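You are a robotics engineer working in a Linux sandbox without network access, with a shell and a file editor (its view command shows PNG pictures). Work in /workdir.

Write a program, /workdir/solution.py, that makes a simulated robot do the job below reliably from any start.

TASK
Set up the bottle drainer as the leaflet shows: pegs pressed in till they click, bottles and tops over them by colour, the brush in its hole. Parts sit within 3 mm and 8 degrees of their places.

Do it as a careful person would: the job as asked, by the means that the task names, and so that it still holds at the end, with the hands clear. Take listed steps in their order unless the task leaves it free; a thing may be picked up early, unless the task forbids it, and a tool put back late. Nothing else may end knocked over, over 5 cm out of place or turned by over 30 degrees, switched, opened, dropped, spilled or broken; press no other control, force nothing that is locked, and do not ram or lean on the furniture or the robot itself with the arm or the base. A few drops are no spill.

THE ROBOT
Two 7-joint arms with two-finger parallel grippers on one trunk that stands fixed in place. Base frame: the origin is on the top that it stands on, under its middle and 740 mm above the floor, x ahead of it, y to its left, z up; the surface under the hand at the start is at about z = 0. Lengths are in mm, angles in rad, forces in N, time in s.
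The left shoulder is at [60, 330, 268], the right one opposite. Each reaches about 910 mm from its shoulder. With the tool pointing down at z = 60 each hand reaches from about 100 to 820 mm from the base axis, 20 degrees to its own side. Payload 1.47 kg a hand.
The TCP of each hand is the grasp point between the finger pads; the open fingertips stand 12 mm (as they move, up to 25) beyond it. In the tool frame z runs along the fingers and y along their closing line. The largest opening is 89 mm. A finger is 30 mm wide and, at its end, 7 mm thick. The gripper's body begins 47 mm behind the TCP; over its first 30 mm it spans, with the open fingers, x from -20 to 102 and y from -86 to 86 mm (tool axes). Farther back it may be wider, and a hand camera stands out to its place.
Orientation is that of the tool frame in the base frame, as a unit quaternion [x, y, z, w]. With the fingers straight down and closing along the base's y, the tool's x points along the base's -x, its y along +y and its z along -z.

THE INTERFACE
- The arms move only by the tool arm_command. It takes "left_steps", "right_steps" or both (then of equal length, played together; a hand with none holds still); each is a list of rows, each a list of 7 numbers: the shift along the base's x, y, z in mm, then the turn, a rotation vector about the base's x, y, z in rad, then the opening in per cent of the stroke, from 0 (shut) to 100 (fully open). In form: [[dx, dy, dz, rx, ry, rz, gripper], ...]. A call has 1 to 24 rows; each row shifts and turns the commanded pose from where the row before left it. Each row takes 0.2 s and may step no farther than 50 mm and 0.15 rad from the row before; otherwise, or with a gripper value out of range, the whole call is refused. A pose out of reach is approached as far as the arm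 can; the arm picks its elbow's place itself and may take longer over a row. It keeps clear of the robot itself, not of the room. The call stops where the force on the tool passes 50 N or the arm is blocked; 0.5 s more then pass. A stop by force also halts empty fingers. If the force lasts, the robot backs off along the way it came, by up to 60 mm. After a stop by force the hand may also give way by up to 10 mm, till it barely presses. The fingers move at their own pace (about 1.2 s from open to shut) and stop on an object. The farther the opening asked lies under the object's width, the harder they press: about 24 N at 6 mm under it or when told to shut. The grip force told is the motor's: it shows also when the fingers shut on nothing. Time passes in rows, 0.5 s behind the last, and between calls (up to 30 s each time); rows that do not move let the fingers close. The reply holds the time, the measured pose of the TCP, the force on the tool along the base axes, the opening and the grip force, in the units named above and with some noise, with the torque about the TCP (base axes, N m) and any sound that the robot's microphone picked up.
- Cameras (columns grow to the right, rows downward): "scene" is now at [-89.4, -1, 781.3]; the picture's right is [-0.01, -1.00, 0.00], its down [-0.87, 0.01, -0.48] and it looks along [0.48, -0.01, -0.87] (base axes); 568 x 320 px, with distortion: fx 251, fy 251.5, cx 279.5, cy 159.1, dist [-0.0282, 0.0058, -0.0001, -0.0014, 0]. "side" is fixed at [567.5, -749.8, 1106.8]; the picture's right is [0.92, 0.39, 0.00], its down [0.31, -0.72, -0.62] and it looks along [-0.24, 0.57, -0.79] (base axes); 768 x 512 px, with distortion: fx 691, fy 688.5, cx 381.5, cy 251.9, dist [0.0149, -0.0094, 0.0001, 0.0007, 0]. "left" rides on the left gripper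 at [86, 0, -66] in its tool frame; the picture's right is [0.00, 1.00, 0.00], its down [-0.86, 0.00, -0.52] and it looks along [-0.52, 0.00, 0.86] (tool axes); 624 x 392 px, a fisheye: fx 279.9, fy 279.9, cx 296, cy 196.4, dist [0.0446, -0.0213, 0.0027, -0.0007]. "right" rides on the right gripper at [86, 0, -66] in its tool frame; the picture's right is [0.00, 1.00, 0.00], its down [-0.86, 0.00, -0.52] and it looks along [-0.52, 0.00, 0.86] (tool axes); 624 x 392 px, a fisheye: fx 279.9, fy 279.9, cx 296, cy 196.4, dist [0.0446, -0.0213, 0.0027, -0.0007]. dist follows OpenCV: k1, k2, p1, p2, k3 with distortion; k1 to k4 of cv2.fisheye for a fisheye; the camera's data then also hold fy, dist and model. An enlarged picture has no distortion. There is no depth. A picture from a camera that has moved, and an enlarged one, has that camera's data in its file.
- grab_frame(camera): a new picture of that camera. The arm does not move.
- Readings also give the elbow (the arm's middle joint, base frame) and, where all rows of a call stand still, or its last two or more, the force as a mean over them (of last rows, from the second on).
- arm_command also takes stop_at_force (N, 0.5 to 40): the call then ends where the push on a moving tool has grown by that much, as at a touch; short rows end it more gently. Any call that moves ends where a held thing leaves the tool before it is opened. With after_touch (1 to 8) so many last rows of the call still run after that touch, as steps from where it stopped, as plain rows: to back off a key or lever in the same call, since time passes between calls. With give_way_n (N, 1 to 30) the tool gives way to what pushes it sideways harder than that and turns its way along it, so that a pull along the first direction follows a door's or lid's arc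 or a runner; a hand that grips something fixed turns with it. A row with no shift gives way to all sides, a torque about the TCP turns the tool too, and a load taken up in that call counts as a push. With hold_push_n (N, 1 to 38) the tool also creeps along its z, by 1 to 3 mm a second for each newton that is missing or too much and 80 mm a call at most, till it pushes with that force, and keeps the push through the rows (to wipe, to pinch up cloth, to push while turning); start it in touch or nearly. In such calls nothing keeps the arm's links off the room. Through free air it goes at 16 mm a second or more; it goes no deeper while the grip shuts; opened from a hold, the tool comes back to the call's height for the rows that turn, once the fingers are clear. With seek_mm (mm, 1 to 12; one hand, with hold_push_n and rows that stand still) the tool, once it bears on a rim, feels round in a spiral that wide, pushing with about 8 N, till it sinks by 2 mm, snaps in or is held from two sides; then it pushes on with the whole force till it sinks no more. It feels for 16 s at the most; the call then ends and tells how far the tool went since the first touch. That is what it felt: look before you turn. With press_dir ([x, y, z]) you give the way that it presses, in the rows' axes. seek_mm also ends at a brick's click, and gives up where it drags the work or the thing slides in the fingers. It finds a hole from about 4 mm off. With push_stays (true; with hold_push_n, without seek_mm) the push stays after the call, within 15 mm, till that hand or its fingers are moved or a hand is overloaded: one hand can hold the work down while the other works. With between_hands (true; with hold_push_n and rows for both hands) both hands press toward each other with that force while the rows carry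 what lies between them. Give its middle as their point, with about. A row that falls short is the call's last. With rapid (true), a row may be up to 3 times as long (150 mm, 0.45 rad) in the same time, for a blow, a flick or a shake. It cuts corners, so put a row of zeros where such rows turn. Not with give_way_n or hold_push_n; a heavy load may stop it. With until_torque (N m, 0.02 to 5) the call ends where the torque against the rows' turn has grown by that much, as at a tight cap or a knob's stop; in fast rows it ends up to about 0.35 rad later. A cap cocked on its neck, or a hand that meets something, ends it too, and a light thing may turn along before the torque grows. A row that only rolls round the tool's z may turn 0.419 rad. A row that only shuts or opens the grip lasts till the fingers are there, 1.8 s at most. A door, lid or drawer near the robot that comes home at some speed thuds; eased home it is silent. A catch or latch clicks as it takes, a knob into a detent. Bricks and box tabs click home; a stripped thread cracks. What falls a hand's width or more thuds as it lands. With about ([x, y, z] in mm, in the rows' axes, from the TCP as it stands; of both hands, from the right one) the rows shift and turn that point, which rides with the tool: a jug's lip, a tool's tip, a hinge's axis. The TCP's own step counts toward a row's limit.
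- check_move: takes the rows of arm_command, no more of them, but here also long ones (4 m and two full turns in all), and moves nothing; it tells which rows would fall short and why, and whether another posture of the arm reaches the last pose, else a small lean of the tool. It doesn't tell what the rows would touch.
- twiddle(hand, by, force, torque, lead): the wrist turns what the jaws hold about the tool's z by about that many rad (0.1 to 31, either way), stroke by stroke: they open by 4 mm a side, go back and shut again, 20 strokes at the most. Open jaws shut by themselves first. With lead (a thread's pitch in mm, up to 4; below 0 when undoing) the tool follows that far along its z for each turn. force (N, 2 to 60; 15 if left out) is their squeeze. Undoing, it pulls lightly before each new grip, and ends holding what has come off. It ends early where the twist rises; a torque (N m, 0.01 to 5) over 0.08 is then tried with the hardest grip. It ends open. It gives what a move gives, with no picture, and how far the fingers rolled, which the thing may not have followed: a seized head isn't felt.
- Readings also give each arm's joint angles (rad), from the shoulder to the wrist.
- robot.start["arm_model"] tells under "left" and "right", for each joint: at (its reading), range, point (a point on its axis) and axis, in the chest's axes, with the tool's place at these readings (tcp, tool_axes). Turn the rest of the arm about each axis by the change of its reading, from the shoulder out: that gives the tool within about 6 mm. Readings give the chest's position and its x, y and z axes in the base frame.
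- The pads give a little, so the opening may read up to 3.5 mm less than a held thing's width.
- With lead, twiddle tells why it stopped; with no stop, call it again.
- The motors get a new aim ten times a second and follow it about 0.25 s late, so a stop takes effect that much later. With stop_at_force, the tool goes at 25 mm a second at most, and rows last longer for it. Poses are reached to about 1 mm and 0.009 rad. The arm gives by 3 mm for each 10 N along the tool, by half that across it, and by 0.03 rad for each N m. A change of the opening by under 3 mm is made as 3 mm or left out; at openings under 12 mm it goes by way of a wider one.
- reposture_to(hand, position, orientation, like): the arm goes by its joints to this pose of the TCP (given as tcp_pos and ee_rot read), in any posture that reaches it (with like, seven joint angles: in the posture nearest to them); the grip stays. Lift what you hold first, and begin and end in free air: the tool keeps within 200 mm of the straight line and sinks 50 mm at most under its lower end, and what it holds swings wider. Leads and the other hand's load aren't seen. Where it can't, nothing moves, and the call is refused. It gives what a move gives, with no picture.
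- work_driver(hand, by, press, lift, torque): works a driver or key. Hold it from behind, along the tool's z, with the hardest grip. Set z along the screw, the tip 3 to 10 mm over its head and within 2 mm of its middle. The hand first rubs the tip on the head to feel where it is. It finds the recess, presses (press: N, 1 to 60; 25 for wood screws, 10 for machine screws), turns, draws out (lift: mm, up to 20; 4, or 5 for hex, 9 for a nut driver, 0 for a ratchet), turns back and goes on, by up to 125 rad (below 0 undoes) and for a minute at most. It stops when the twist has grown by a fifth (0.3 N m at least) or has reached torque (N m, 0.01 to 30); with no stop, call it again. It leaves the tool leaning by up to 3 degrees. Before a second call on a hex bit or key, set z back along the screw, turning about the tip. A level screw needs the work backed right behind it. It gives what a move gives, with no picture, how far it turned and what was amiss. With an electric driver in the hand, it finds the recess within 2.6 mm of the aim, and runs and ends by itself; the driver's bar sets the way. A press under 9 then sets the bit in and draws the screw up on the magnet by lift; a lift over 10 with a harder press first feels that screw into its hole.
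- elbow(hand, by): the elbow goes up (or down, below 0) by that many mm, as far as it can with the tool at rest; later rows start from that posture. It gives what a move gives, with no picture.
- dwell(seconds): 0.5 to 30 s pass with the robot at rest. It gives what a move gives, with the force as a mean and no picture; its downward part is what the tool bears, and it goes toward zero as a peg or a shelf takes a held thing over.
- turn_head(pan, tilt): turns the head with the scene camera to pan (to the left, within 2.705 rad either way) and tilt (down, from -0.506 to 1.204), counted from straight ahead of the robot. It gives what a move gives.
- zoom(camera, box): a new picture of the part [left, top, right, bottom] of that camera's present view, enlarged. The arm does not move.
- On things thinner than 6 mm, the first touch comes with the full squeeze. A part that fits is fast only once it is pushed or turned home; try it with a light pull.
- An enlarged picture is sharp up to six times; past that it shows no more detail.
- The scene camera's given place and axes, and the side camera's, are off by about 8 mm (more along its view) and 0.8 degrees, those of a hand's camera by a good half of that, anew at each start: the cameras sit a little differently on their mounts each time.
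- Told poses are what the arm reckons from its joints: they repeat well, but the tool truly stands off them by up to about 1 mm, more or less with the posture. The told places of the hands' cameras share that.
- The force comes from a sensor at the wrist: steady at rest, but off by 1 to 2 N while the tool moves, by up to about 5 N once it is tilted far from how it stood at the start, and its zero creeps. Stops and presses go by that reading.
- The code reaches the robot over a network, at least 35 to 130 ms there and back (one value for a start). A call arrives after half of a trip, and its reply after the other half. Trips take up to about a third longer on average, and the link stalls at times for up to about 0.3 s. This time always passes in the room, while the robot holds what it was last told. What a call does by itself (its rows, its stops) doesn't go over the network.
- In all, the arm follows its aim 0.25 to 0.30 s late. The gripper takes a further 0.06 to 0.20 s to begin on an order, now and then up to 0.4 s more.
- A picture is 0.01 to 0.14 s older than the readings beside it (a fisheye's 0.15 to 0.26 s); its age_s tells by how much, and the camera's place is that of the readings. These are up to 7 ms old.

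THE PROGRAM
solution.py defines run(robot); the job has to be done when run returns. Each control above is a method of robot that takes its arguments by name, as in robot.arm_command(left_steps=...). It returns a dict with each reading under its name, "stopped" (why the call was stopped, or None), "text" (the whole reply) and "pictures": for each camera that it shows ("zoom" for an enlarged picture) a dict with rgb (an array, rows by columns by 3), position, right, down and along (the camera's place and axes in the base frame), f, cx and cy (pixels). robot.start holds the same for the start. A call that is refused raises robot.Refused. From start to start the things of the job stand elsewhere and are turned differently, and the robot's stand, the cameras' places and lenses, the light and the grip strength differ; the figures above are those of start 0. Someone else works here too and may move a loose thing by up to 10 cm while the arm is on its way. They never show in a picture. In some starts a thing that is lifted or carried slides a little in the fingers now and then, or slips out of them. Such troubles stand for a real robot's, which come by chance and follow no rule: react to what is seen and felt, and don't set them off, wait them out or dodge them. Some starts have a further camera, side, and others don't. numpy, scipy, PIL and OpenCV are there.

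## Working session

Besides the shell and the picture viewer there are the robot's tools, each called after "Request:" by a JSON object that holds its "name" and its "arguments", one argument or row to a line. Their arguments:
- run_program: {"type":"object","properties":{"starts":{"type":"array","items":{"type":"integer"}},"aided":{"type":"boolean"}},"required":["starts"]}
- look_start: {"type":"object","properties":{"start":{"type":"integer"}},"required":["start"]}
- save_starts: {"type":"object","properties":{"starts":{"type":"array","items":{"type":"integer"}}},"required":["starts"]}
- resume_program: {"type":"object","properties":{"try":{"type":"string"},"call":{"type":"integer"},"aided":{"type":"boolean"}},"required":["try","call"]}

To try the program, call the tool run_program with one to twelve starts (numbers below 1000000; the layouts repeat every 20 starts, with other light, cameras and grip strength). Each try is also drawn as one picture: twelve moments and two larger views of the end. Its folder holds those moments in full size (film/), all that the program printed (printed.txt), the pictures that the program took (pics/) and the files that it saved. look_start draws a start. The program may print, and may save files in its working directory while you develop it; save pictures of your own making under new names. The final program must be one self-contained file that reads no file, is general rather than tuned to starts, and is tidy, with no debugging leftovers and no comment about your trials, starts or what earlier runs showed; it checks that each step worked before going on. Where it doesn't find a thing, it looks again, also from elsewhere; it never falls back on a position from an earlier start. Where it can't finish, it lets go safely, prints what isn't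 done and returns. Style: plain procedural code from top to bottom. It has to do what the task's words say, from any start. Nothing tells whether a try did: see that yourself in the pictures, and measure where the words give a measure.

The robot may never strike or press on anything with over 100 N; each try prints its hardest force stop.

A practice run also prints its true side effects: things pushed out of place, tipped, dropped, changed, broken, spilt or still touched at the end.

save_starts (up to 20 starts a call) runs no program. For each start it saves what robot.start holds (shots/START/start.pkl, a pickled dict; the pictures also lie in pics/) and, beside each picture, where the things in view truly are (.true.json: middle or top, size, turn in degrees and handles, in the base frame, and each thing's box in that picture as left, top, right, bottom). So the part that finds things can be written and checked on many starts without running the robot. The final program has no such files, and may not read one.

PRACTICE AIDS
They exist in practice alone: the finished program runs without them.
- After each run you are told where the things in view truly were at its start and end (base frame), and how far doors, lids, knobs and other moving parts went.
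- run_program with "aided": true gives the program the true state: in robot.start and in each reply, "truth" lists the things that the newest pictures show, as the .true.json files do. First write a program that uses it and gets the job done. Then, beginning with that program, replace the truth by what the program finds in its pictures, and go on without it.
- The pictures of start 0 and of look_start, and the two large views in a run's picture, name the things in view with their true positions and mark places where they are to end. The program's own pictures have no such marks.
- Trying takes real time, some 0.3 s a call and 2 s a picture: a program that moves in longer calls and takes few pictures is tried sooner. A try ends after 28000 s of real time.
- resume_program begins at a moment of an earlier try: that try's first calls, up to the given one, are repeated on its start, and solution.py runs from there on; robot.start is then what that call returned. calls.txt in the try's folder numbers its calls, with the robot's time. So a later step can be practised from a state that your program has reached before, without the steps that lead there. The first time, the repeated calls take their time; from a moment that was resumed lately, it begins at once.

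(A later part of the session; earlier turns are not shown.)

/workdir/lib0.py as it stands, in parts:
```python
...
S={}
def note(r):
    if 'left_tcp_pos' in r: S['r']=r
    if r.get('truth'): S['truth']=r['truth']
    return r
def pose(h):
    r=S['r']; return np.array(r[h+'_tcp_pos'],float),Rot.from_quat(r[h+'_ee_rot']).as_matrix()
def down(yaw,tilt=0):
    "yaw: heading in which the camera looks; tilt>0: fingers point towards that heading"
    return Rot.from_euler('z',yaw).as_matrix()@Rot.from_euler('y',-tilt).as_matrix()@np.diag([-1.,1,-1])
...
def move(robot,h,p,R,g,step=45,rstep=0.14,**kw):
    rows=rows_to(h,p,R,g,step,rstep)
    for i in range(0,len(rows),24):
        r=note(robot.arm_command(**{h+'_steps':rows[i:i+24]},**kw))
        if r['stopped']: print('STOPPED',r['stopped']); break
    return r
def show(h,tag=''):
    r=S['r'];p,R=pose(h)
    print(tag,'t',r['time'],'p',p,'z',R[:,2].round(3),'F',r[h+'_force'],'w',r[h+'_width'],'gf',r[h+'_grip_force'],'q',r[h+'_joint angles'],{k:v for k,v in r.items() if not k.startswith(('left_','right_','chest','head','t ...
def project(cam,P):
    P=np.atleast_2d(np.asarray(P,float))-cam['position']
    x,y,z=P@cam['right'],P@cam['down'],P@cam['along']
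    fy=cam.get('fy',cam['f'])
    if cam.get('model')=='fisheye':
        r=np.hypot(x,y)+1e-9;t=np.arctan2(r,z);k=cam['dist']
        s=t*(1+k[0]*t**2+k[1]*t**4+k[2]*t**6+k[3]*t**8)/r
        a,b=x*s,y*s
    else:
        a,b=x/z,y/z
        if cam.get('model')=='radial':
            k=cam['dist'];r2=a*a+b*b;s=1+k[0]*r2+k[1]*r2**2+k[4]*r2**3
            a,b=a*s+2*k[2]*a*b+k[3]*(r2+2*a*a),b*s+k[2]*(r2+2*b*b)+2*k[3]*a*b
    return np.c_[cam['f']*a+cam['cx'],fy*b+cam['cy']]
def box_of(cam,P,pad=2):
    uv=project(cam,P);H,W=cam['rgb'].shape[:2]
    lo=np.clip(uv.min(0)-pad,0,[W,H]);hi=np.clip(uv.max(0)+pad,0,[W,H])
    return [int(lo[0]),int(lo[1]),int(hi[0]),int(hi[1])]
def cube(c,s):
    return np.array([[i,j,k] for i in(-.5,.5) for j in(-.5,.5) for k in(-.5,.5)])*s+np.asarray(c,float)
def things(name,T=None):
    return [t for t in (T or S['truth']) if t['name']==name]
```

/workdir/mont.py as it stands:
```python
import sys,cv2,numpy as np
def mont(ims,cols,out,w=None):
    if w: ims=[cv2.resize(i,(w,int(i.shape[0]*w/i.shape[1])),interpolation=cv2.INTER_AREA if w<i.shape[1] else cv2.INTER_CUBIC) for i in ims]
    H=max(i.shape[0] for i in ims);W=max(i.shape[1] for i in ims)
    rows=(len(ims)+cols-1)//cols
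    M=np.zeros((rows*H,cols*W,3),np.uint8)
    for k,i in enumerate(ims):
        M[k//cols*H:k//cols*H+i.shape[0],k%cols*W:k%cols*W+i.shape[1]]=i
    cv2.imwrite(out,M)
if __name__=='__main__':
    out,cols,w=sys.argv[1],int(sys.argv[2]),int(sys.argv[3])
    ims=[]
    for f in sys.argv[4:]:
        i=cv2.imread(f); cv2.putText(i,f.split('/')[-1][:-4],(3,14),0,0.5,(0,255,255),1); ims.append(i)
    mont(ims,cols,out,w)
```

View /workdir/tmp/a.png

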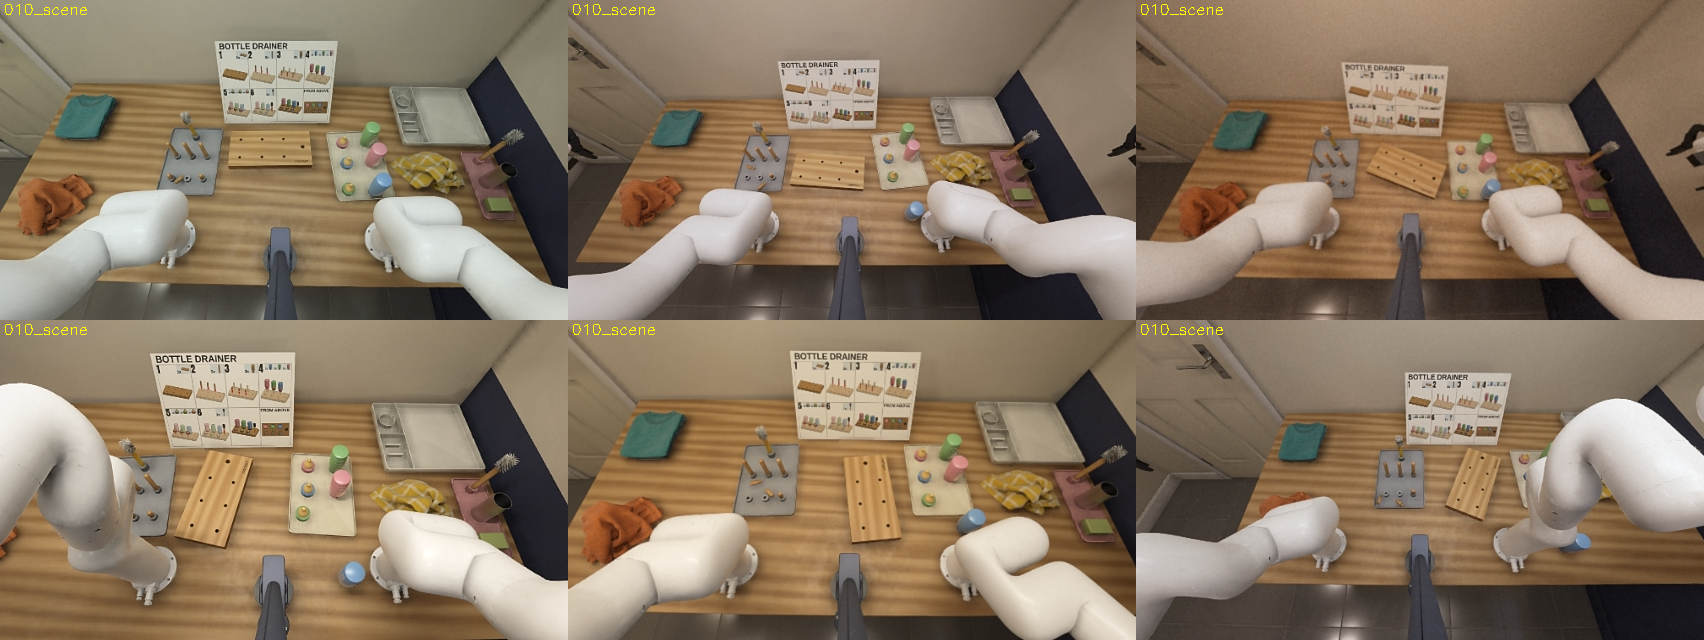

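```bash
cd /workdir; cat >> lib0.py <<'E'
def fk(h,q):
    m=S['model'][h];R=np.eye(3);t=np.array(S['chest'],float);pts=[];axs=[]
    for p,a,d in zip(np.array(m['point']),np.array(m['axis']),np.asarray(q)-m['at']):
        pts.append(R@p+t);axs.append(R@a)
        Q=cv2.Rodrigues(a/np.linalg.norm(a)*d)[0]
        t=t+R@(p-Q@p);R=R@Q
    return R@m['tcp']+t,R@np.array(m['tool_axes']).T,np.array(pts),np.array(axs)
def ik(h,p,R,q0=None):
    s=1 if h=='right' else -1
    rng=np.array(S['model'][h]['range'])
    w=p-R[:,2]*150;az=np.arctan2(w[1]+s*330,w[0]-60)
    q=np.array([s*az,-.2,0,2.1,0,1.2,0.])
    _,R0,_,axs=fk(h,q)
    x=R[:,0]; q[6]=np.arctan2(np.cross(R0[:,0],x)@axs[6],R0[:,0]@x)
    for i in range(60):
        p1,R1,pts,axs=fk(h,q)
        e=np.r_[p-p1,200*cv2.Rodrigues(R@R1.T)[0].ravel()]
        J=np.c_[np.cross(axs,p1-pts),200*axs].T;J[:,2]=0
        dq=J.T@np.linalg.solve(J@J.T+25*np.eye(6),e)
        q=q+dq*min(1,.4/(abs(dq).max()+1e-9))
        if np.linalg.norm(e)<.2:break
    q[6]=(q[6]+np.pi)%(2*np.pi)-np.pi
    return q,np.linalg.norm(e)
def begin(robot):
    note(robot.start)
    S['model']=robot.start.get('arm_model');S['chest']=robot.start['chest position']
def repost(robot,h,p,R):
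    q,e=ik(h,np.array(p,float),R)
    r=note(robot.reposture_to(hand=h,position=[float(v) for v in p],orientation=Rot.from_matrix(R).as_quat().tolist(),like=q.tolist()))
    print('like',q,round(e,1));show(h,'repost')
    return r
def look(robot,h,P,pad=2):
    if (h,'cam') not in S: S[h,'cam']=robot.start['pictures'][h] if h in robot.start.get('pictures',{}) else robot.grab_frame(camera=h)['pictures'][h]
    cam=dict(S[h,'cam']);p,R=pose(h)
    cam['position']=p+R@[86,0,-66];cam['right']=R[:,1];cam['down']=R@[-.856,0,-.517];cam['along']=R@[-.517,0,.856]
    r=note(robot.zoom(camera=h,box=box_of(cam,P,pad)))
    z=r['pictures']['zoom'];print('zoom',r['text'],z['f'],z['cx'],z['cy'],z['along'],cam['along'],z['rgb'].shape)
    return z
E
cat > e2.py <<'E'
def run(robot):
    begin(robot);T=robot.start['truth']
    for h,s in(('left',1),('right',-1)):
        repost(robot,h,[-60,s*640,330],down(s*2.0+np.pi))
    robot.grab_frame(camera='scene')
    h='left'
    repost(robot,h,[300,300,300],down(-np.pi/2))
    robot.grab_frame(camera=h)
    move(robot,h,[240,300,130],down(-np.pi/2),100);show(h)
    move(robot,h,[240,300,130],down(-np.pi/2),100);show(h)
    robot.grab_frame(camera=h)
    look(robot,h,cube([225,310,11],[50,50,14]))
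    look(robot,h,cube([253,364,11],[50,50,14]))
    look(robot,h,cube([273,229,24],[30,30,45]))
    look(robot,h,cube([361,288,54],[30,30,100]))
    move(robot,h,[240,300,260],down(-np.pi/2),100)
    move(robot,h,[361,288,260],down(-np.pi/2),40)
    look(robot,h,cube([446,292,79],[30,30,150]))
    move(robot,h,[361,288,90],down(-np.pi/2),40);show(h)
    move(robot,h,[361,288,90],down(-np.pi/2),40);show(h)
    robot.grab_frame(camera=h)
    note(robot.arm_command(left_steps=[[0,0,0,0,0,0,0]]));show(h,'shut')
    robot.grab_frame(camera=h)
    move(robot,h,[361,288,180],down(-np.pi/2),0);show(h,'lift')
    robot.grab_frame(camera=h)
    look(robot,h,cube([361,288,140],[30,30,100]))
    B=things('drainer base',T)[0]
    move(robot,h,[300,-50,200],down(-np.pi/2),0);show(h)
    robot.grab_frame(camera=h)
    look(robot,h,cube(B['centre'],[300,150,27]))
    robot.zoom(camera='side',box=[300,100,500,330])
E
cat lib0.py e2.py > solution.py
```

```text
(no output)
```

Request:
{"name": "run_program", "arguments": {
  "starts": [0],
  "aided": true
}}

```text
start 0: the program ran to its end; ended at 25 s after 27 calls; force stops 0; side effects: dryer long is still touched; picture: runs/004_start0/film.png
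truly, at the start (base frame, mm): drainer base middle [294.0, -50.0, 14.0], turned -176.0 degrees; pink baby bottle middle [347.0, -344.0, 57.0], turned -78.0 degrees; pink bottle top middle [414.0, -239.0, 30.0], turned -78.0 degrees; green baby bottle middle [433.0, -325.0, 57.0], turned -78.0 degrees; green bottle top middle [214.0, -265.0, 30.0], turned -129.0 degrees; blue baby bottle middle [241.0, -365.0, 57.0], turned 169.0 degrees; blue bottle top middle [328.0, -258.0, 30.0], turned -78.0 degrees; teat brush middle [446.0, 292.0, 79.0], turned -87.0 degrees; long peg middle [358.0, 343.0, 54.0], turned -87.0 degrees; long peg middle [361.0, 288.0, 54.0], turned -87.0 degrees; long peg middle [363.0, 233.0, 54.0], turned -87.0 degrees; short peg middle [253.0, 364.0, 11.0], turned -19.0 degrees; short peg middle [225.0, 310.0, 11.0], turned 104.0 degrees; short peg middle [273.0, 229.0, 24.0], turned -87.0 degrees; drainer leaflet middle [615.0, -38.0, 133.0], turned -91.0 degrees; grey tray middle [351.0, 288.0, 13.0], turned -87.0 degrees
truly, at the end (base frame, mm): drainer base middle [294.0, -50.0, 14.0], turned -176.0 degrees; pink baby bottle middle [347.0, -344.0, 57.0], turned -78.0 degrees; pink bottle top middle [414.0, -239.0, 30.0], turned -78.0 degrees; green baby bottle middle [433.0, -325.0, 57.0], turned -78.0 degrees; green bottle top middle [214.0, -265.0, 30.0], turned -129.0 degrees; blue baby bottle middle [241.0, -365.0, 57.0], turned 169.0 degrees; blue bottle top middle [328.0, -258.0, 30.0], turned -78.0 degrees; teat brush middle [446.0, 292.0, 79.0], turned -87.0 degrees; long peg middle [358.0, 343.0, 54.0], turned -87.0 degrees; long peg middle [300.0, -48.0, 162.0], turned -87.0 degrees; long peg middle [363.0, 233.0, 54.0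], turned -87.0 degrees; short peg middle [252.0, 362.0, 11.0], turned -109.0 degrees; short peg middle [223.0, 310.0, 11.0], turned -166.0 degrees; short peg middle [273.0, 229.0, 24.0], turned -87.0 degrees; cream tray middle [337.0, -301.0, 6.0], turned -78.0 degrees; drainer leaflet middle [615.0, -38.0, 133.0], turned -91.0 degrees
.424, 0.072] {}
like [ 0.12 -0.84  0.    2.51  0.    1.47  1.69] 0.1
repost t 11.4 p [300.  299.8 299.4] z [ 0.  0. -1.] F [0.2, 0.4, 0.0] w 88.9 gf 0.1 q [0.157, -0.84, -0.019, 2.51, -0.017, 1.47, 1.716] {}
 t 13.0 p [240.  300.5 130.8] z [ 0.  0. -1.] F [-0.2, 0.2, 0.2] w 88.9 gf 0.0 q [0.162, -1.107, 0.002, 3.096, 0.0, 1.15, 1.735] {"left joints allow a turn about the tool's z of": [5.76, -1.745]}
 t 13.8 p [239.8 299.6 129.5] z [ 0. -0. -1.] F [0.0, 0.0, 0.2] w 88.9 gf 0.1 q [0.166, -1.103, 0.005, 3.1, 0.003, 1.143, 1.737] {"left joints allow a turn about the tool's z of": [5.76, -1.745]}
zoom 7.51 times; it has an f, cx and cy of its own 2103.2 492.9 658.2 [ 0.   -0.52 -0.86] [ 0.   -0.52 -0.86] (624, 624, 3)
zoom 6.10 times; it has an f, cx and cy of its own 1708.2 165.2 1114.3 [ 0.   -0.52 -0.86] [ 0.   -0.52 -0.86] (624, 624, 3)
zoom 8.32 times; it has an f, cx and cy of its own 2327.8 -50.9 -164.6 [ 0.   -0.52 -0.86] [ 0.   -0.52 -0.86] (624, 624, 3)
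zoom 3.17 times; it has an f, cx and cy of its own 886.6 -414.3 207.5 [ 0.   -0.52 -0.86] [ 0.   -0.52 -0.86] (624, 624, 3)
zoom 6.04 times; it has an f, cx and cy of its own 1691.4 -342.9 653.0 [-0.   -0.52 -0.86] [-0.   -0.52 -0.86] (624, 624, 3)
 t 18.5 p [359.6 288.3  90.3] z [-0.  0. -1.] F [0.0, 0.1, -0.2] w 35.1 gf 0.0 q [0.143, -0.319, -0.007, 2.808, -0.002, 0.656, 1.71] {"left joints allow a turn about the tool's z of": [5.585, -2.094]}
 t 19.3 p [361.6 287.8  90.4] z [ 0.01  0.   -1.  ] F [0.0, 0.4, 0.0] w 35.1 gf 0.0 q [0.143, -0.318, -0.005, 2.81, -0.003, 0.644, 1.712] {"left joints allow a turn about the tool's z of": [5.585, -2.094]}
shut t 20.8 p [361.4 287.4  90.5] z [ 0.01  0.   -1.  ] F [-0.3, 0.0, 0.1] w 14.0 gf 23.5 q [0.143, -0.318, -0.003, 2.81, -0.003, 0.644, 1.714] {"left joints allow a turn about the tool's z of": [5.585, -2.094]}
lift t 21.8 p [361.1 287.9 180.5] z [-0.01 -0.   -1.  ] F [0.1, 0.3, 0.1] w 14.0 gf 23.9 q [0.162, -0.522, -0.023, 2.665, -0.012, 1.002, 1.719] {"left joints allow a turn about the tool's z of": [5.76, -2.269]}
zoom 3.16 times; it has an f, cx and cy of its own 885.5 315.5 113.3 [-0.   -0.52 -0.86] [-0.   -0.52 -0.85] (624, 624, 3)
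 t 25.0 p [300.3 -49.  199.4] z [ 0.  0. -1.] F [-0.1, 0.3, 0.0] w 14.0 gf 24.0 q [0.403, -0.047, 0.597, 2.169, 0.028, 1.009, 2.555] {"left joints allow a turn about the tool's z of": [5.585, -0.524]}
zoom 1.52 times; it has an f, cx and cy of its own 425.9 328.6 422.7 [ 0.   -0.52 -0.86] [ 0.   -0.52 -0.86] (624, 624, 3)
```

```bash
cd /workdir; head -c 900 runs/004_start0/printed.txt; echo; ls runs/004_start0/pics/*.png | xargs -n1 basename | tr '\n' ' '; cd runs/004_start0/pics; python3 ../../../mont.py /workdir/tmp/a.png 4 450 $(ls *zoom.png) 2>&1 | tail -1;  python3 ../../../mont.py /workdir/tmp/b.png 3 560 $(ls *scene.png *left.png | grep -v ^000| grep -v ^005) 2>&1 | tail -1
```

```text
like [-1.94 -0.5   0.    2.22  0.    1.42  0.06] 0.0
repost t 4.1 p [-60.  640.3 329.9] z [ 0.  0. -1.] F [0.0, 0.1, 0.0] w 88.9 gf 0.0 q [-1.904, -0.496, -0.028, 2.215, -0.012, 1.422, 0.075] {}
like [-1.94 -0.5   0.    2.22  0.    1.42  0.06] 0.0
repost t 8.2 p [ -60.6 -639.6  329.7] z [ 0.  0. -1.] F [0.0, 0.0, -0.2] w 88.9 gf 0.0 q [-1.915, -0.497, -0.024, 2.217, -0.007, 1.424, 0.072] {}
like [ 0.12 -0.84  0.    2.51  0.    1.47  1.69] 0.1
repost t 11.4 p [300.  299.8 299.4] z [ 0.  0. -1.] F [0.2, 0.4, 0.0] w 88.9 gf 0.1 q [0.157, -0.84, -0.019, 2.51, -0.017, 1.47, 1.716] {}
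 t 13.0 p [240.  300.5 130.8] z [ 0.  0. -1.] F [-0.2, 0.2, 0.2] w 88.9 gf 0.0 q [0.162, -1.107, 0.002, 3.096, 0.0, 1.15, 1.735] {"left joints allow a turn about the tool's z of": [5.76, -1.745]}
 t 13.8 p [239.8 299.6 129.5] z [ 0. -0. -1.] F [0.0, 0.0, 0.2] w 88.9 gf 0.1 q [0.166, -1.103, 0.005, 3.1, 0.003, 1.1
000_left.png 000_right.png 000_scene.png 000_side.png 004_scene.png 006_left.png 010_left.png 011_zoom.png 012_zoom.png 013_zoom.png 014_zoom.png 017_zoom.png 021_left.png 023_left.png 025_left.png 026_zoom.png 029_left.png 030_zoom.png 031_zoom.png 
```

View /workdir/tmp/a.png

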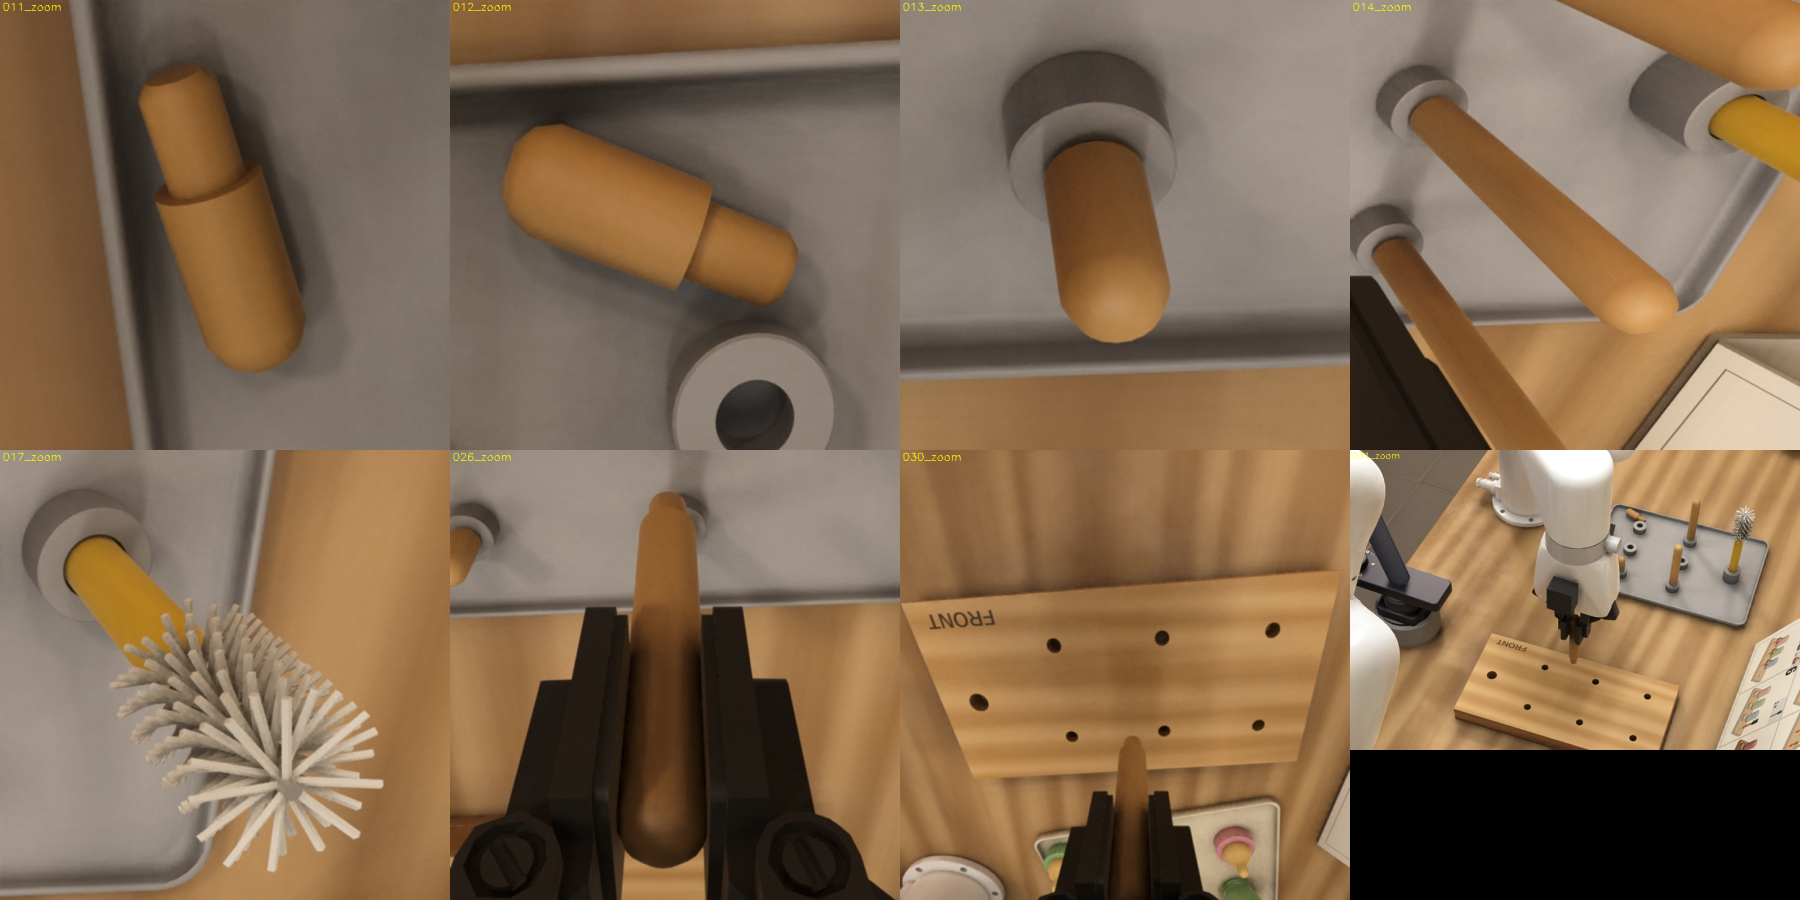

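View /workdir/tmp/b.png

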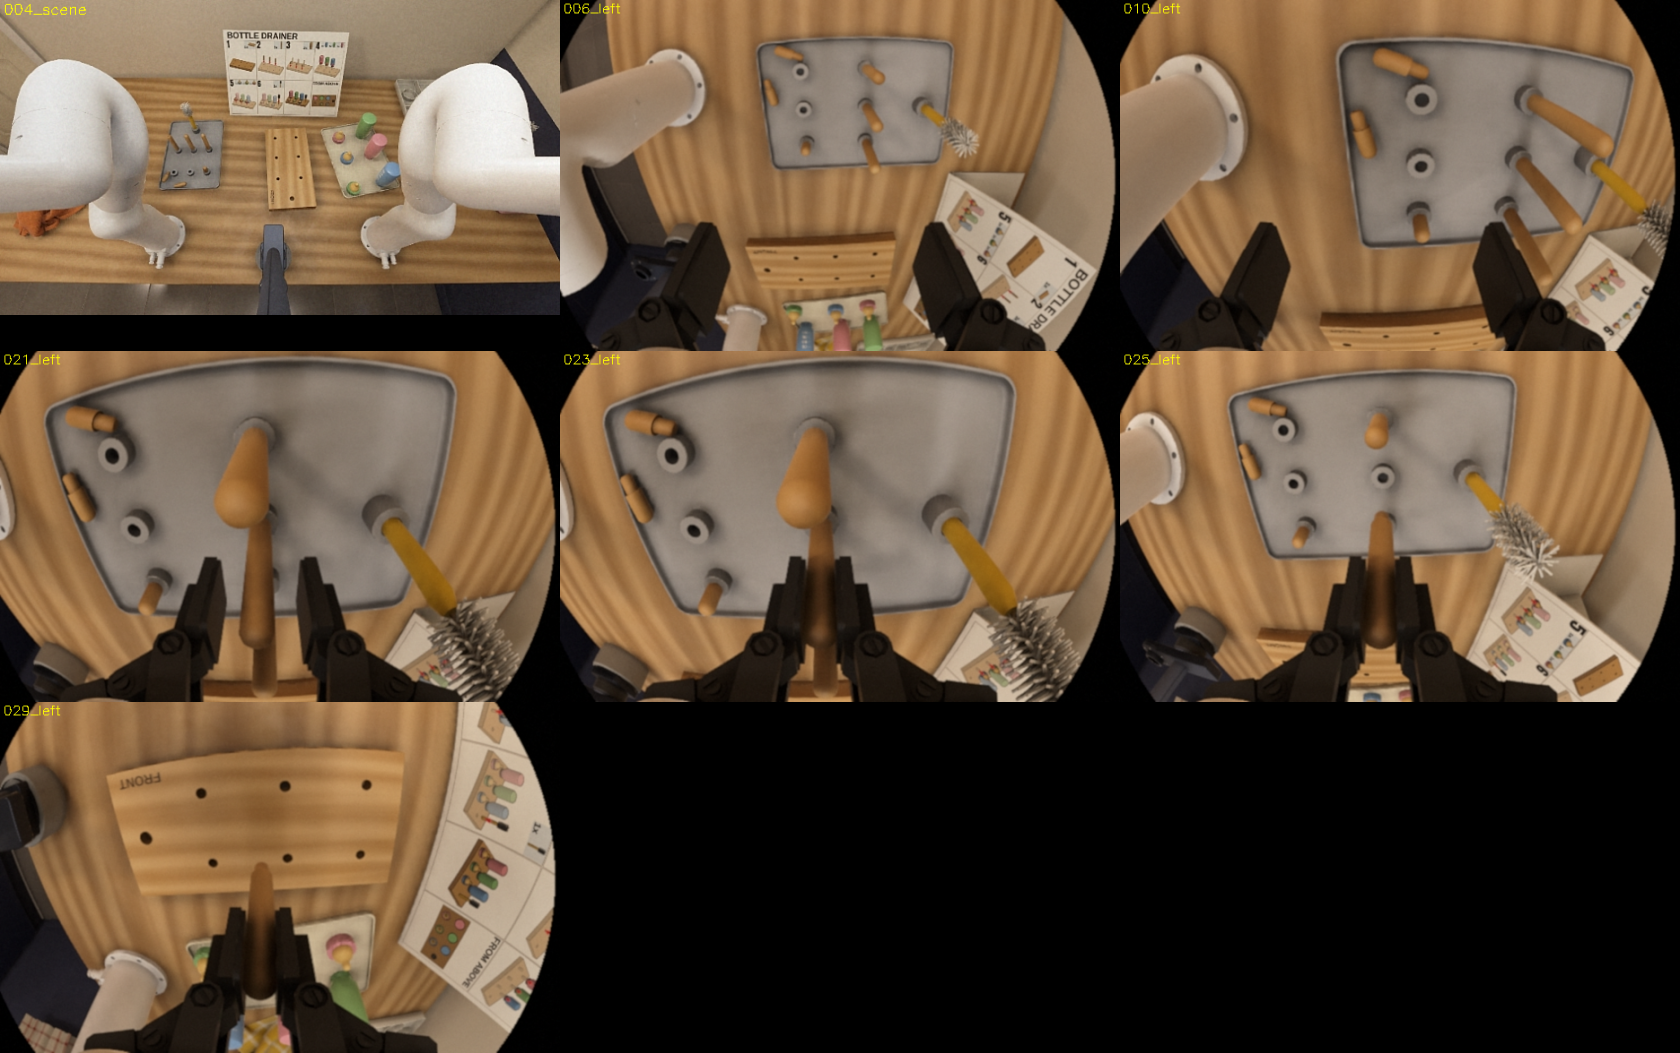

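```bash
cd /workdir; cat > dev.py <<'E'
import json,cv2,numpy as np,glob
from lib0 import *
from mont import mont
def load(f):
    f=f[:-4] if f.endswith('.png') else f
    c={k:(np.array(v,float) if isinstance(v,list) else v) for k,v in json.load(open(f+'.json')).items()}
    c['rgb']=cv2.imread(f+'.png')[...,::-1].copy();return c
def onplane(c,uv,z):
    uv=np.atleast_2d(uv);d=c['along']+np.outer((uv[:,0]-c['cx'])/c['f'],c['right'])+np.outer((uv[:,1]-c['cy'])/c['f'],c['down'])
    return c['position']+d*((z-c['position'][2])/d[:,2])[:,None]
E
python3 - <<'E' 2>&1 | tail -30
from dev import *
for f in ['runs/004_start0/pics/030_zoom','runs/002_start0/pics/008_zoom']:
    c=load(f);g=c['rgb'][...,0]
    n,l,st,ce=cv2.connectedComponentsWithStats((g<110).astype(np.uint8))
    a=np.radians(-176);Rm=np.array([[np.cos(a),np.sin(a)],[-np.sin(a),np.cos(a)]])
    for i in range(1,n):
        if 40<st[i,4]<900 and st[i,4]>.6*st[i,2]*st[i,3]:
            ys,xs=np.nonzero(l==i);P=onplane(c,np.c_[xs,ys],27)[:,:2]
            print(Rm@(P.mean(0)-[294,-50]),np.sqrt(np.linalg.eigvalsh(np.cov(P.T)))*4)
    print()
E
```

```text
[-108.47  -40.85] [10.14 10.49]
[-27.37 -41.08] [10.8  10.85]
[ 53.44 -41.23] [10.75 10.93]
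[124.52  -1.04] [14.82 14.86]
[-108.14   36.06] [10.23 10.39]
[-27.18  35.83] [10.39 10.59]
[53.77 35.67] [10.39 10.59]
[-17.27  78.23] [ 4.25 15.01]

[-117.72  -73.78] [ 5.3  33.11]
[-112.5    40.17] [10.74 11.19]
[-114.9   -36.17] [10.48 10.79]
[-31.72  38.07] [10.33 11.02]
[-33.91 -38.12] [10.38 11.  ]
[48.68 36.4 ] [10.45 10.87]
[ 46.64 -39.88] [10.6  10.76]
[118.33  -1.58] [14.79 15.34]
```

```bash
cd /workdir; cat >> dev.py <<'E'
def truth(s):
    T={}
    for f in glob.glob(f'/workdir/shots/{s%20}/pics/*.true.json'):
        for t in json.load(open(f))['things']: T[(t['name'],tuple(t.get('centre',[0])))]=t
    return list(T.values())
E
python3 - <<'E' 2>&1 | tail -30
from dev import *
ims=[]
for s in range(20):
    L=things('drainer leaflet',truth(s))
    B=things('drainer base',truth(s))[0]
    if L: c0,yaw=np.array(L[0]['centre']),np.radians(L[0]['yaw'])
    else: c0,yaw=np.array([615,85,133.]),-np.pi/2
    u=np.array([np.cos(yaw),np.sin(yaw),0]);b=np.array([-u[1],u[0],0])
    o=c0*[1,1,0]-b*96.5;v=(b*134+[0,0,265])/297
    U,V=np.meshgrid(np.arange(-10,230,.9),np.arange(140,-10,-.9))
    P=o+U[...,None]*u+V[...,None]*v
    best=None
    for cam in ['left','right','side','scene']:
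        c=load(f'shots/{s}/pics/000_{cam}');uv=project(c,P.reshape(-1,3)).astype(np.float32).reshape(*U.shape,2)
        im=cv2.remap(c['rgb'],uv[...,0],uv[...,1],cv2.INTER_CUBIC)
        g=im.astype(float).mean(2);sc=cv2.Laplacian(cv2.GaussianBlur(g,(0,0),1.5),cv2.CV_64F).std()/g.mean()*(1-5*(g<45).mean())
        if best is None or sc>best[0]: best=sc,im
    im=best[1][...,::-1].copy();cv2.putText(im,str(s),(3,20),0,.7,(0,0,255),2);ims.append(im)
mont(ims,5,'tmp/a.png')
E
```

```text
(no output)
```

View /workdir/tmp/a.png

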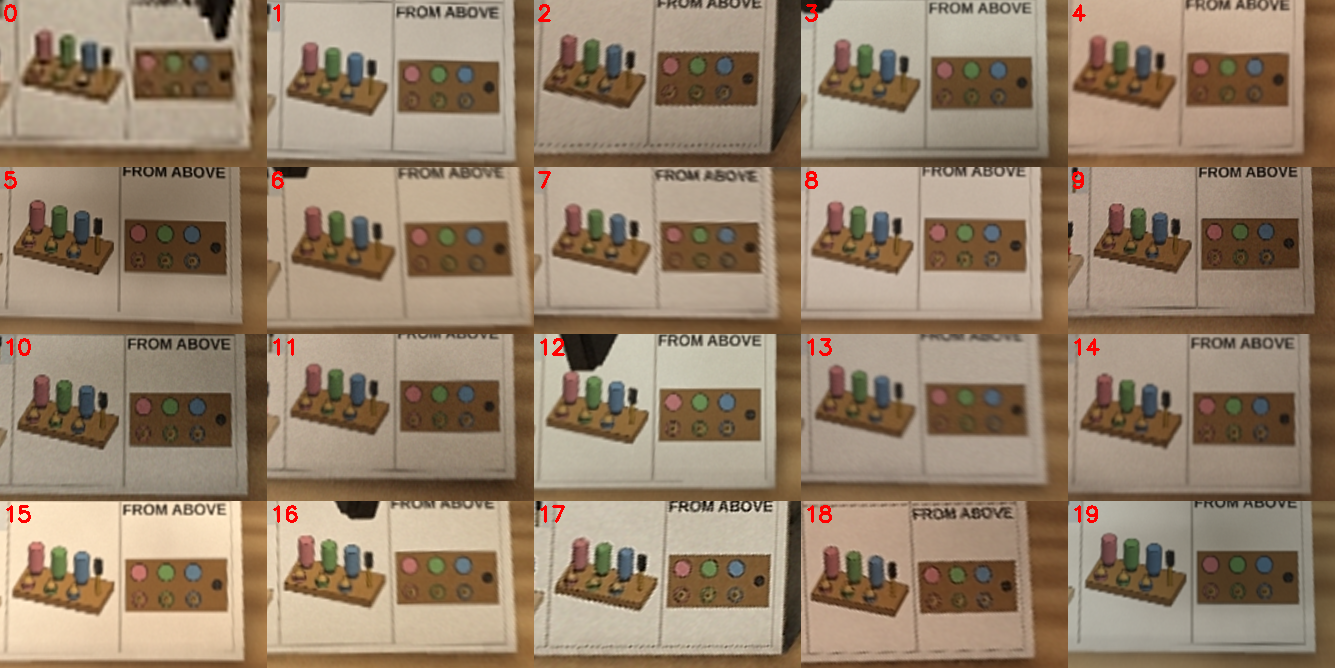

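```bash
cd /workdir
cat > e3.py <<'E'
def run(robot):
    begin(robot);T=robot.start['truth'];h='left'
    repost(robot,'right',[-60,-640,330],down(-2.0+np.pi))
    repost(robot,h,[361,288,260],down(np.pi))
    def cmd(rows,tag,**kw):
        r=note(robot.arm_command(left_steps=rows,**kw));p,R=pose(h)
        print(tag,r['time'],p,R[:2,2].round(3)*1000,r['left_force'],r['left_width'],r['stopped'],r['text'].split('head pan')[-1][22:].replace('\n','|'))
    for i in range(3): cmd([[0,0,0,0,0,0,40]],'still')
    for i in range(5): cmd([[.3,0,0,0,0,0,40]],'+.3x')
    for i in range(3): cmd([[0,10,0,0,0,0,40]],'+10y')
    move(robot,h,[361,288,130],down(np.pi),40)
    move(robot,h,[361,288,95],down(np.pi),40,step=10)
    cmd([[0,0,0,0,0,0,0]],'shut')
    move(robot,h,[361,288,220],down(np.pi),0)
    a=np.radians(-176);Rm=np.array([[np.cos(a),-np.sin(a)],[np.sin(a),np.cos(a)]])
    H=Rm@[-30,38]+[294,-50];print(H)
    move(robot,h,[*H,220],down(np.pi),0)
    move(robot,h,[*H,125],down(np.pi),0)
    move(robot,h,[*H,125],down(np.pi),0)
    look(robot,h,cube([*H,70],[30,30,90]))
    cmd([[0,0,-3,0,0,0,0]]*10,'touch',stop_at_force=3)
    look(robot,h,cube([*H,35],[30,30,30]))
    cmd([[0,0,0,0,0,0,0]]*3,'seek',hold_push_n=8,seek_mm=4)
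    look(robot,h,cube([*H,35],[30,30,30]))
    for f in (14,20,30,38):
        cmd([[0,0,0,0,0,0,0]]*5,f'push{f}',hold_push_n=f)
    look(robot,h,cube([*H,35],[30,30,30]))
    cmd([[0,0,0,0,0,0,40]],'open')
    cmd([[0,0,30,0,0,0,40]]*3,'up')
    r=robot.grab_frame(camera=h);print(things('long peg',r['truth']))
E
cat lib0.py e3.py > solution.py
```

```text
(no output)
```

Request:
{"name": "run_program", "arguments": {
  "starts": [0],
  "aided": true
}}

```text
start 0: the program ran to its end; ended at 57 s after 33 calls; force stops 0; side effects: none; picture: runs/005_start0/film.png
truly, at the start (base frame, mm): drainer base middle [294.0, -50.0, 14.0], turned -176.0 degrees; pink baby bottle middle [347.0, -344.0, 57.0], turned -78.0 degrees; pink bottle top middle [414.0, -239.0, 30.0], turned -78.0 degrees; green baby bottle middle [433.0, -325.0, 57.0], turned -78.0 degrees; green bottle top middle [214.0, -265.0, 30.0], turned -129.0 degrees; blue baby bottle middle [241.0, -365.0, 57.0], turned 169.0 degrees; blue bottle top middle [328.0, -258.0, 30.0], turned -78.0 degrees; teat brush middle [446.0, 292.0, 79.0], turned -87.0 degrees; long peg middle [358.0, 343.0, 54.0], turned -87.0 degrees; long peg middle [361.0, 288.0, 54.0], turned -87.0 degrees; long peg middle [363.0, 233.0, 54.0], turned -87.0 degrees; short peg middle [253.0, 364.0, 11.0], turned -19.0 degrees; short peg middle [225.0, 310.0, 11.0], turned 104.0 degrees; short peg middle [273.0, 229.0, 24.0], turned -87.0 degrees; drainer leaflet middle [615.0, -38.0, 133.0], turned -91.0 degrees; grey tray middle [351.0, 288.0, 13.0], turned -87.0 degrees
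truly, at the end (base frame, mm): drainer base middle [294.0, -52.0, 14.0], turned -177.0 degrees; pink baby bottle middle [347.0, -344.0, 57.0], turned -78.0 degrees; pink bottle top middle [414.0, -239.0, 30.0], turned -78.0 degrees; green baby bottle middle [433.0, -325.0, 57.0], turned -78.0 degrees; green bottle top middle [214.0, -265.0, 30.0], turned -129.0 degrees; blue baby bottle middle [241.0, -365.0, 57.0], turned 169.0 degrees; blue bottle top middle [328.0, -258.0, 30.0], turned -78.0 degrees; teat brush middle [445.0, 292.0, 79.0], turned -87.0 degrees; long peg middle [358.0, 343.0, 54.0], turned -87.0 degrees; long peg middle [370.0, -72.0, 34.0], turned -73.0 degrees; long peg middle [363.0, 233.0, 54.0], turned -87.0 degrees; short peg middle [253.0, 366.0, 11.0], turned 71.0 degrees; short peg middle [226.0, 311.0, 11.0], turned 15.0 degrees; short peg middle [273.0, 229.0, 24.0], turned -87.0 degrees; cream tray middle [337.0, -301.0, 6.0], turned -78.0 degrees; drainer leaflet middle [615.0, -38.0, 133.0], turned -91.0 degrees
.2, 0.0] 35.1 None ]
still 11.2 [361.1 287.9 260.1] [ 4. -2.] [0.1, 0.2, 0.0] 35.1 None ]
+.3x 12.0 [361.1 287.9 260.1] [ 4. -2.] [0.1, 0.2, 0.0] 35.1 None ]
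+.3x 12.8 [361.1 287.9 260.1] [ 4. -2.] [0.2, 0.3, 0.1] 35.1 None ]
+.3x 13.6 [362.1 288.  259.9] [ 2. -2.] [0.1, 0.2, 0.0] 35.1 None ]
+.3x 14.4 [362.1 288.  260. ] [ 4. -2.] [0.1, 0.2, 0.0] 35.1 None ]
+.3x 15.2 [362.1 288.  259.9] [ 4. -2.] [0.1, 0.2, 0.1] 35.1 None ]
+10y 16.0 [362.3 298.  260.1] [ 4. -2.] [0.0, 0.1, 0.1] 35.1 None ]
+10y 16.8 [362.5 308.2 260. ] [ 4. -2.] [0.0, 0.1, 0.1] 35.1 None ]
+10y 17.6 [362.6 317.7 260.2] [ 4. -2.] [-0.1, 0.2, -0.1] 35.1 None ]
shut 21.6 [361.4 288.4  94.4] [ 4. -2.] [0.0, 0.2, 0.1] 14.0 None ]
[326.58 -85.81]
zoom 3.93 times; it has an f, cx and cy of its own 1101.4 324.6 173.0 [-0.52  0.   -0.85] [-0.52  0.   -0.85] (624, 624, 3)
touch 30.4 [326.2 -86.5 117.3] [-8.  2.] [0.1, 0.1, 0.6] 14.0 stopped in row 5 (left hand): the force on the tool changed by as much as was asked; the commanded pose now lies on the row's line, as far along as the tool got ]|stopped in row 5 (left hand): the force on the tool changed by as much as was asked; the commanded pose now lies on the row's line, as far along as the tool got
zoom 8.32 times; it has an f, cx and cy of its own 2327.8 324.5 362.1 [-0.52  0.   -0.85] [-0.52  0.   -0.85] (624, 624, 3)
seek 47.7 [323.  -89.5 114.4] [ -2. -10.] [0.3, -0.8, 5.7] 13.5 None ]
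zoom 8.32 times; it has an f, cx and cy of its own 2327.8 383.7 374.8 [-0.52 -0.01 -0.86] [-0.52 -0.01 -0.85] (624, 624, 3)
push14 49.4 [323.4 -89.8 114.3] [ 2. -8.] [-0.3, 1.2, 12.9] 13.5 None ]
push20 51.0 [324.8 -90.2 114.1] [ 6. -6.] [-0.2, 3.4, 20.0] 13.5 None ]
push30 52.6 [326.1 -89.9  98.3] [ 6. -6.] [1.2, 3.3, 18.6] 13.5 None ]
push38 54.1 [324.1 -90.3  78.8] [ 2. -2.] [-3.6, 9.0, 32.4] 13.5 None ]
zoom 6.90 times; it has an f, cx and cy of its own 1931.6 394.3 92.8 [-0.52 -0.   -0.86] [-0.52 -0.   -0.86] (624, 624, 3)
open 55.9 [324.  -90.4  79.3] [0. 0.] [0.1, 0.2, 2.0] 35.6 None ]
up 57.1 [321.6 -86.2 151.3] [-6. -4.] [-0.1, 0.1, -0.1] 35.6 None ]
[{'name': 'long peg', 'centre': [358.0, 343.0, 54.0], 'size': [14.0, 14.0, 99.0], 'yaw': -87.0, 'tilt': 0, 'foot_top_z': [4.0, 103.0]}, {'name': 'long peg', 'centre': [370.0, -72.0, 34.0], 'size': [14.0, 14.0, 99.0], 'yaw': -73.0, 'tilt': 90, 'foot_top_z': [26.0, 43.0]}, {'name': 'long peg', 'centre': [363.0, 233.0, 54.0], 'size': [14.0, 14.0, 99.0], 'yaw': -87.0, 'tilt': 0, 'foot_top_z': [4.0, 103.0]}]
```

```bash
cd /workdir; d=$(ls -d runs/* | tail -1); grep -v ^zoom $d/printed.txt | cut -c1-330; python3 mont.py tmp/a.png 4 400 $d/pics/*zoom.png 2>&1 | tail -1
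```

```text
like [-1.94 -0.5   0.    2.22  0.    1.42  0.06] 0.0
repost t 4.1 p [ -59.8 -639.6  329.8] z [ 0.  0. -1.] F [-0.1, 0.2, -0.2] w 88.9 gf 0.1 q [-1.908, -0.499, -0.024, 2.217, -0.012, 1.424, 0.072] {}
like [ 0.14 -0.6   0.    2.49  0.    1.25  0.14] 0.0
repost t 8.0 p [361.1 287.8 260.2] z [ 0.  0. -1.] F [0.1, 0.4, 0.1] w 88.9 gf 0.0 q [0.133, -0.6, 0.005, 2.487, 0.003, 1.253, 0.138] {}
still 9.6 [361.1 287.9 260.1] [ 4. -2.] [0.1, 0.3, 0.1] 35.1 None ]
still 10.4 [361.1 287.9 260.1] [ 4. -2.] [0.1, 0.2, 0.0] 35.1 None ]
still 11.2 [361.1 287.9 260.1] [ 4. -2.] [0.1, 0.2, 0.0] 35.1 None ]
+.3x 12.0 [361.1 287.9 260.1] [ 4. -2.] [0.1, 0.2, 0.0] 35.1 None ]
+.3x 12.8 [361.1 287.9 260.1] [ 4. -2.] [0.2, 0.3, 0.1] 35.1 None ]
+.3x 13.6 [362.1 288.  259.9] [ 2. -2.] [0.1, 0.2, 0.0] 35.1 None ]
+.3x 14.4 [362.1 288.  260. ] [ 4. -2.] [0.1, 0.2, 0.0] 35.1 None ]
+.3x 15.2 [362.1 288.  259.9] [ 4. -2.] [0.1, 0.2, 0.1] 35.1 None ]
+10y 16.0 [362.3 298.  260.1] [ 4. -2.] [0.0, 0.1, 0.1] 35.1 None ]
+10y 16.8 [362.5 308.2 260. ] [ 4. -2.] [0.0, 0.1, 0.1] 35.1 None ]
+10y 17.6 [362.6 317.7 260.2] [ 4. -2.] [-0.1, 0.2, -0.1] 35.1 None ]
shut 21.6 [361.4 288.4  94.4] [ 4. -2.] [0.0, 0.2, 0.1] 14.0 None ]
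[326.58 -85.81]
touch 30.4 [326.2 -86.5 117.3] [-8.  2.] [0.1, 0.1, 0.6] 14.0 stopped in row 5 (left hand): the force on the tool changed by as much as was asked; the commanded pose now lies on the row's line, as far along as the tool got ]|stopped in row 5 (left hand): the force on the tool changed by as much as was asked; the commanded pose n
seek 47.7 [323.  -89.5 114.4] [ -2. -10.] [0.3, -0.8, 5.7] 13.5 None ]
push14 49.4 [323.4 -89.8 114.3] [ 2. -8.] [-0.3, 1.2, 12.9] 13.5 None ]
push20 51.0 [324.8 -90.2 114.1] [ 6. -6.] [-0.2, 3.4, 20.0] 13.5 None ]
push30 52.6 [326.1 -89.9  98.3] [ 6. -6.] [1.2, 3.3, 18.6] 13.5 None ]
push38 54.1 [324.1 -90.3  78.8] [ 2. -2.] [-3.6, 9.0, 32.4] 13.5 None ]
open 55.9 [324.  -90.4  79.3] [0. 0.] [0.1, 0.2, 2.0] 35.6 None ]
up 57.1 [321.6 -86.2 151.3] [-6. -4.] [-0.1, 0.1, -0.1] 35.6 None ]
[{'name': 'long peg', 'centre': [358.0, 343.0, 54.0], 'size': [14.0, 14.0, 99.0], 'yaw': -87.0, 'tilt': 0, 'foot_top_z': [4.0, 103.0]}, {'name': 'long peg', 'centre': [370.0, -72.0, 34.0], 'size': [14.0, 14.0, 99.0], 'yaw': -73.0, 'tilt': 90, 'foot_top_z': [26.0, 43.0]}, {'name': 'long peg', 'centre': [363.0, 233.0, 54.0], 'size
```

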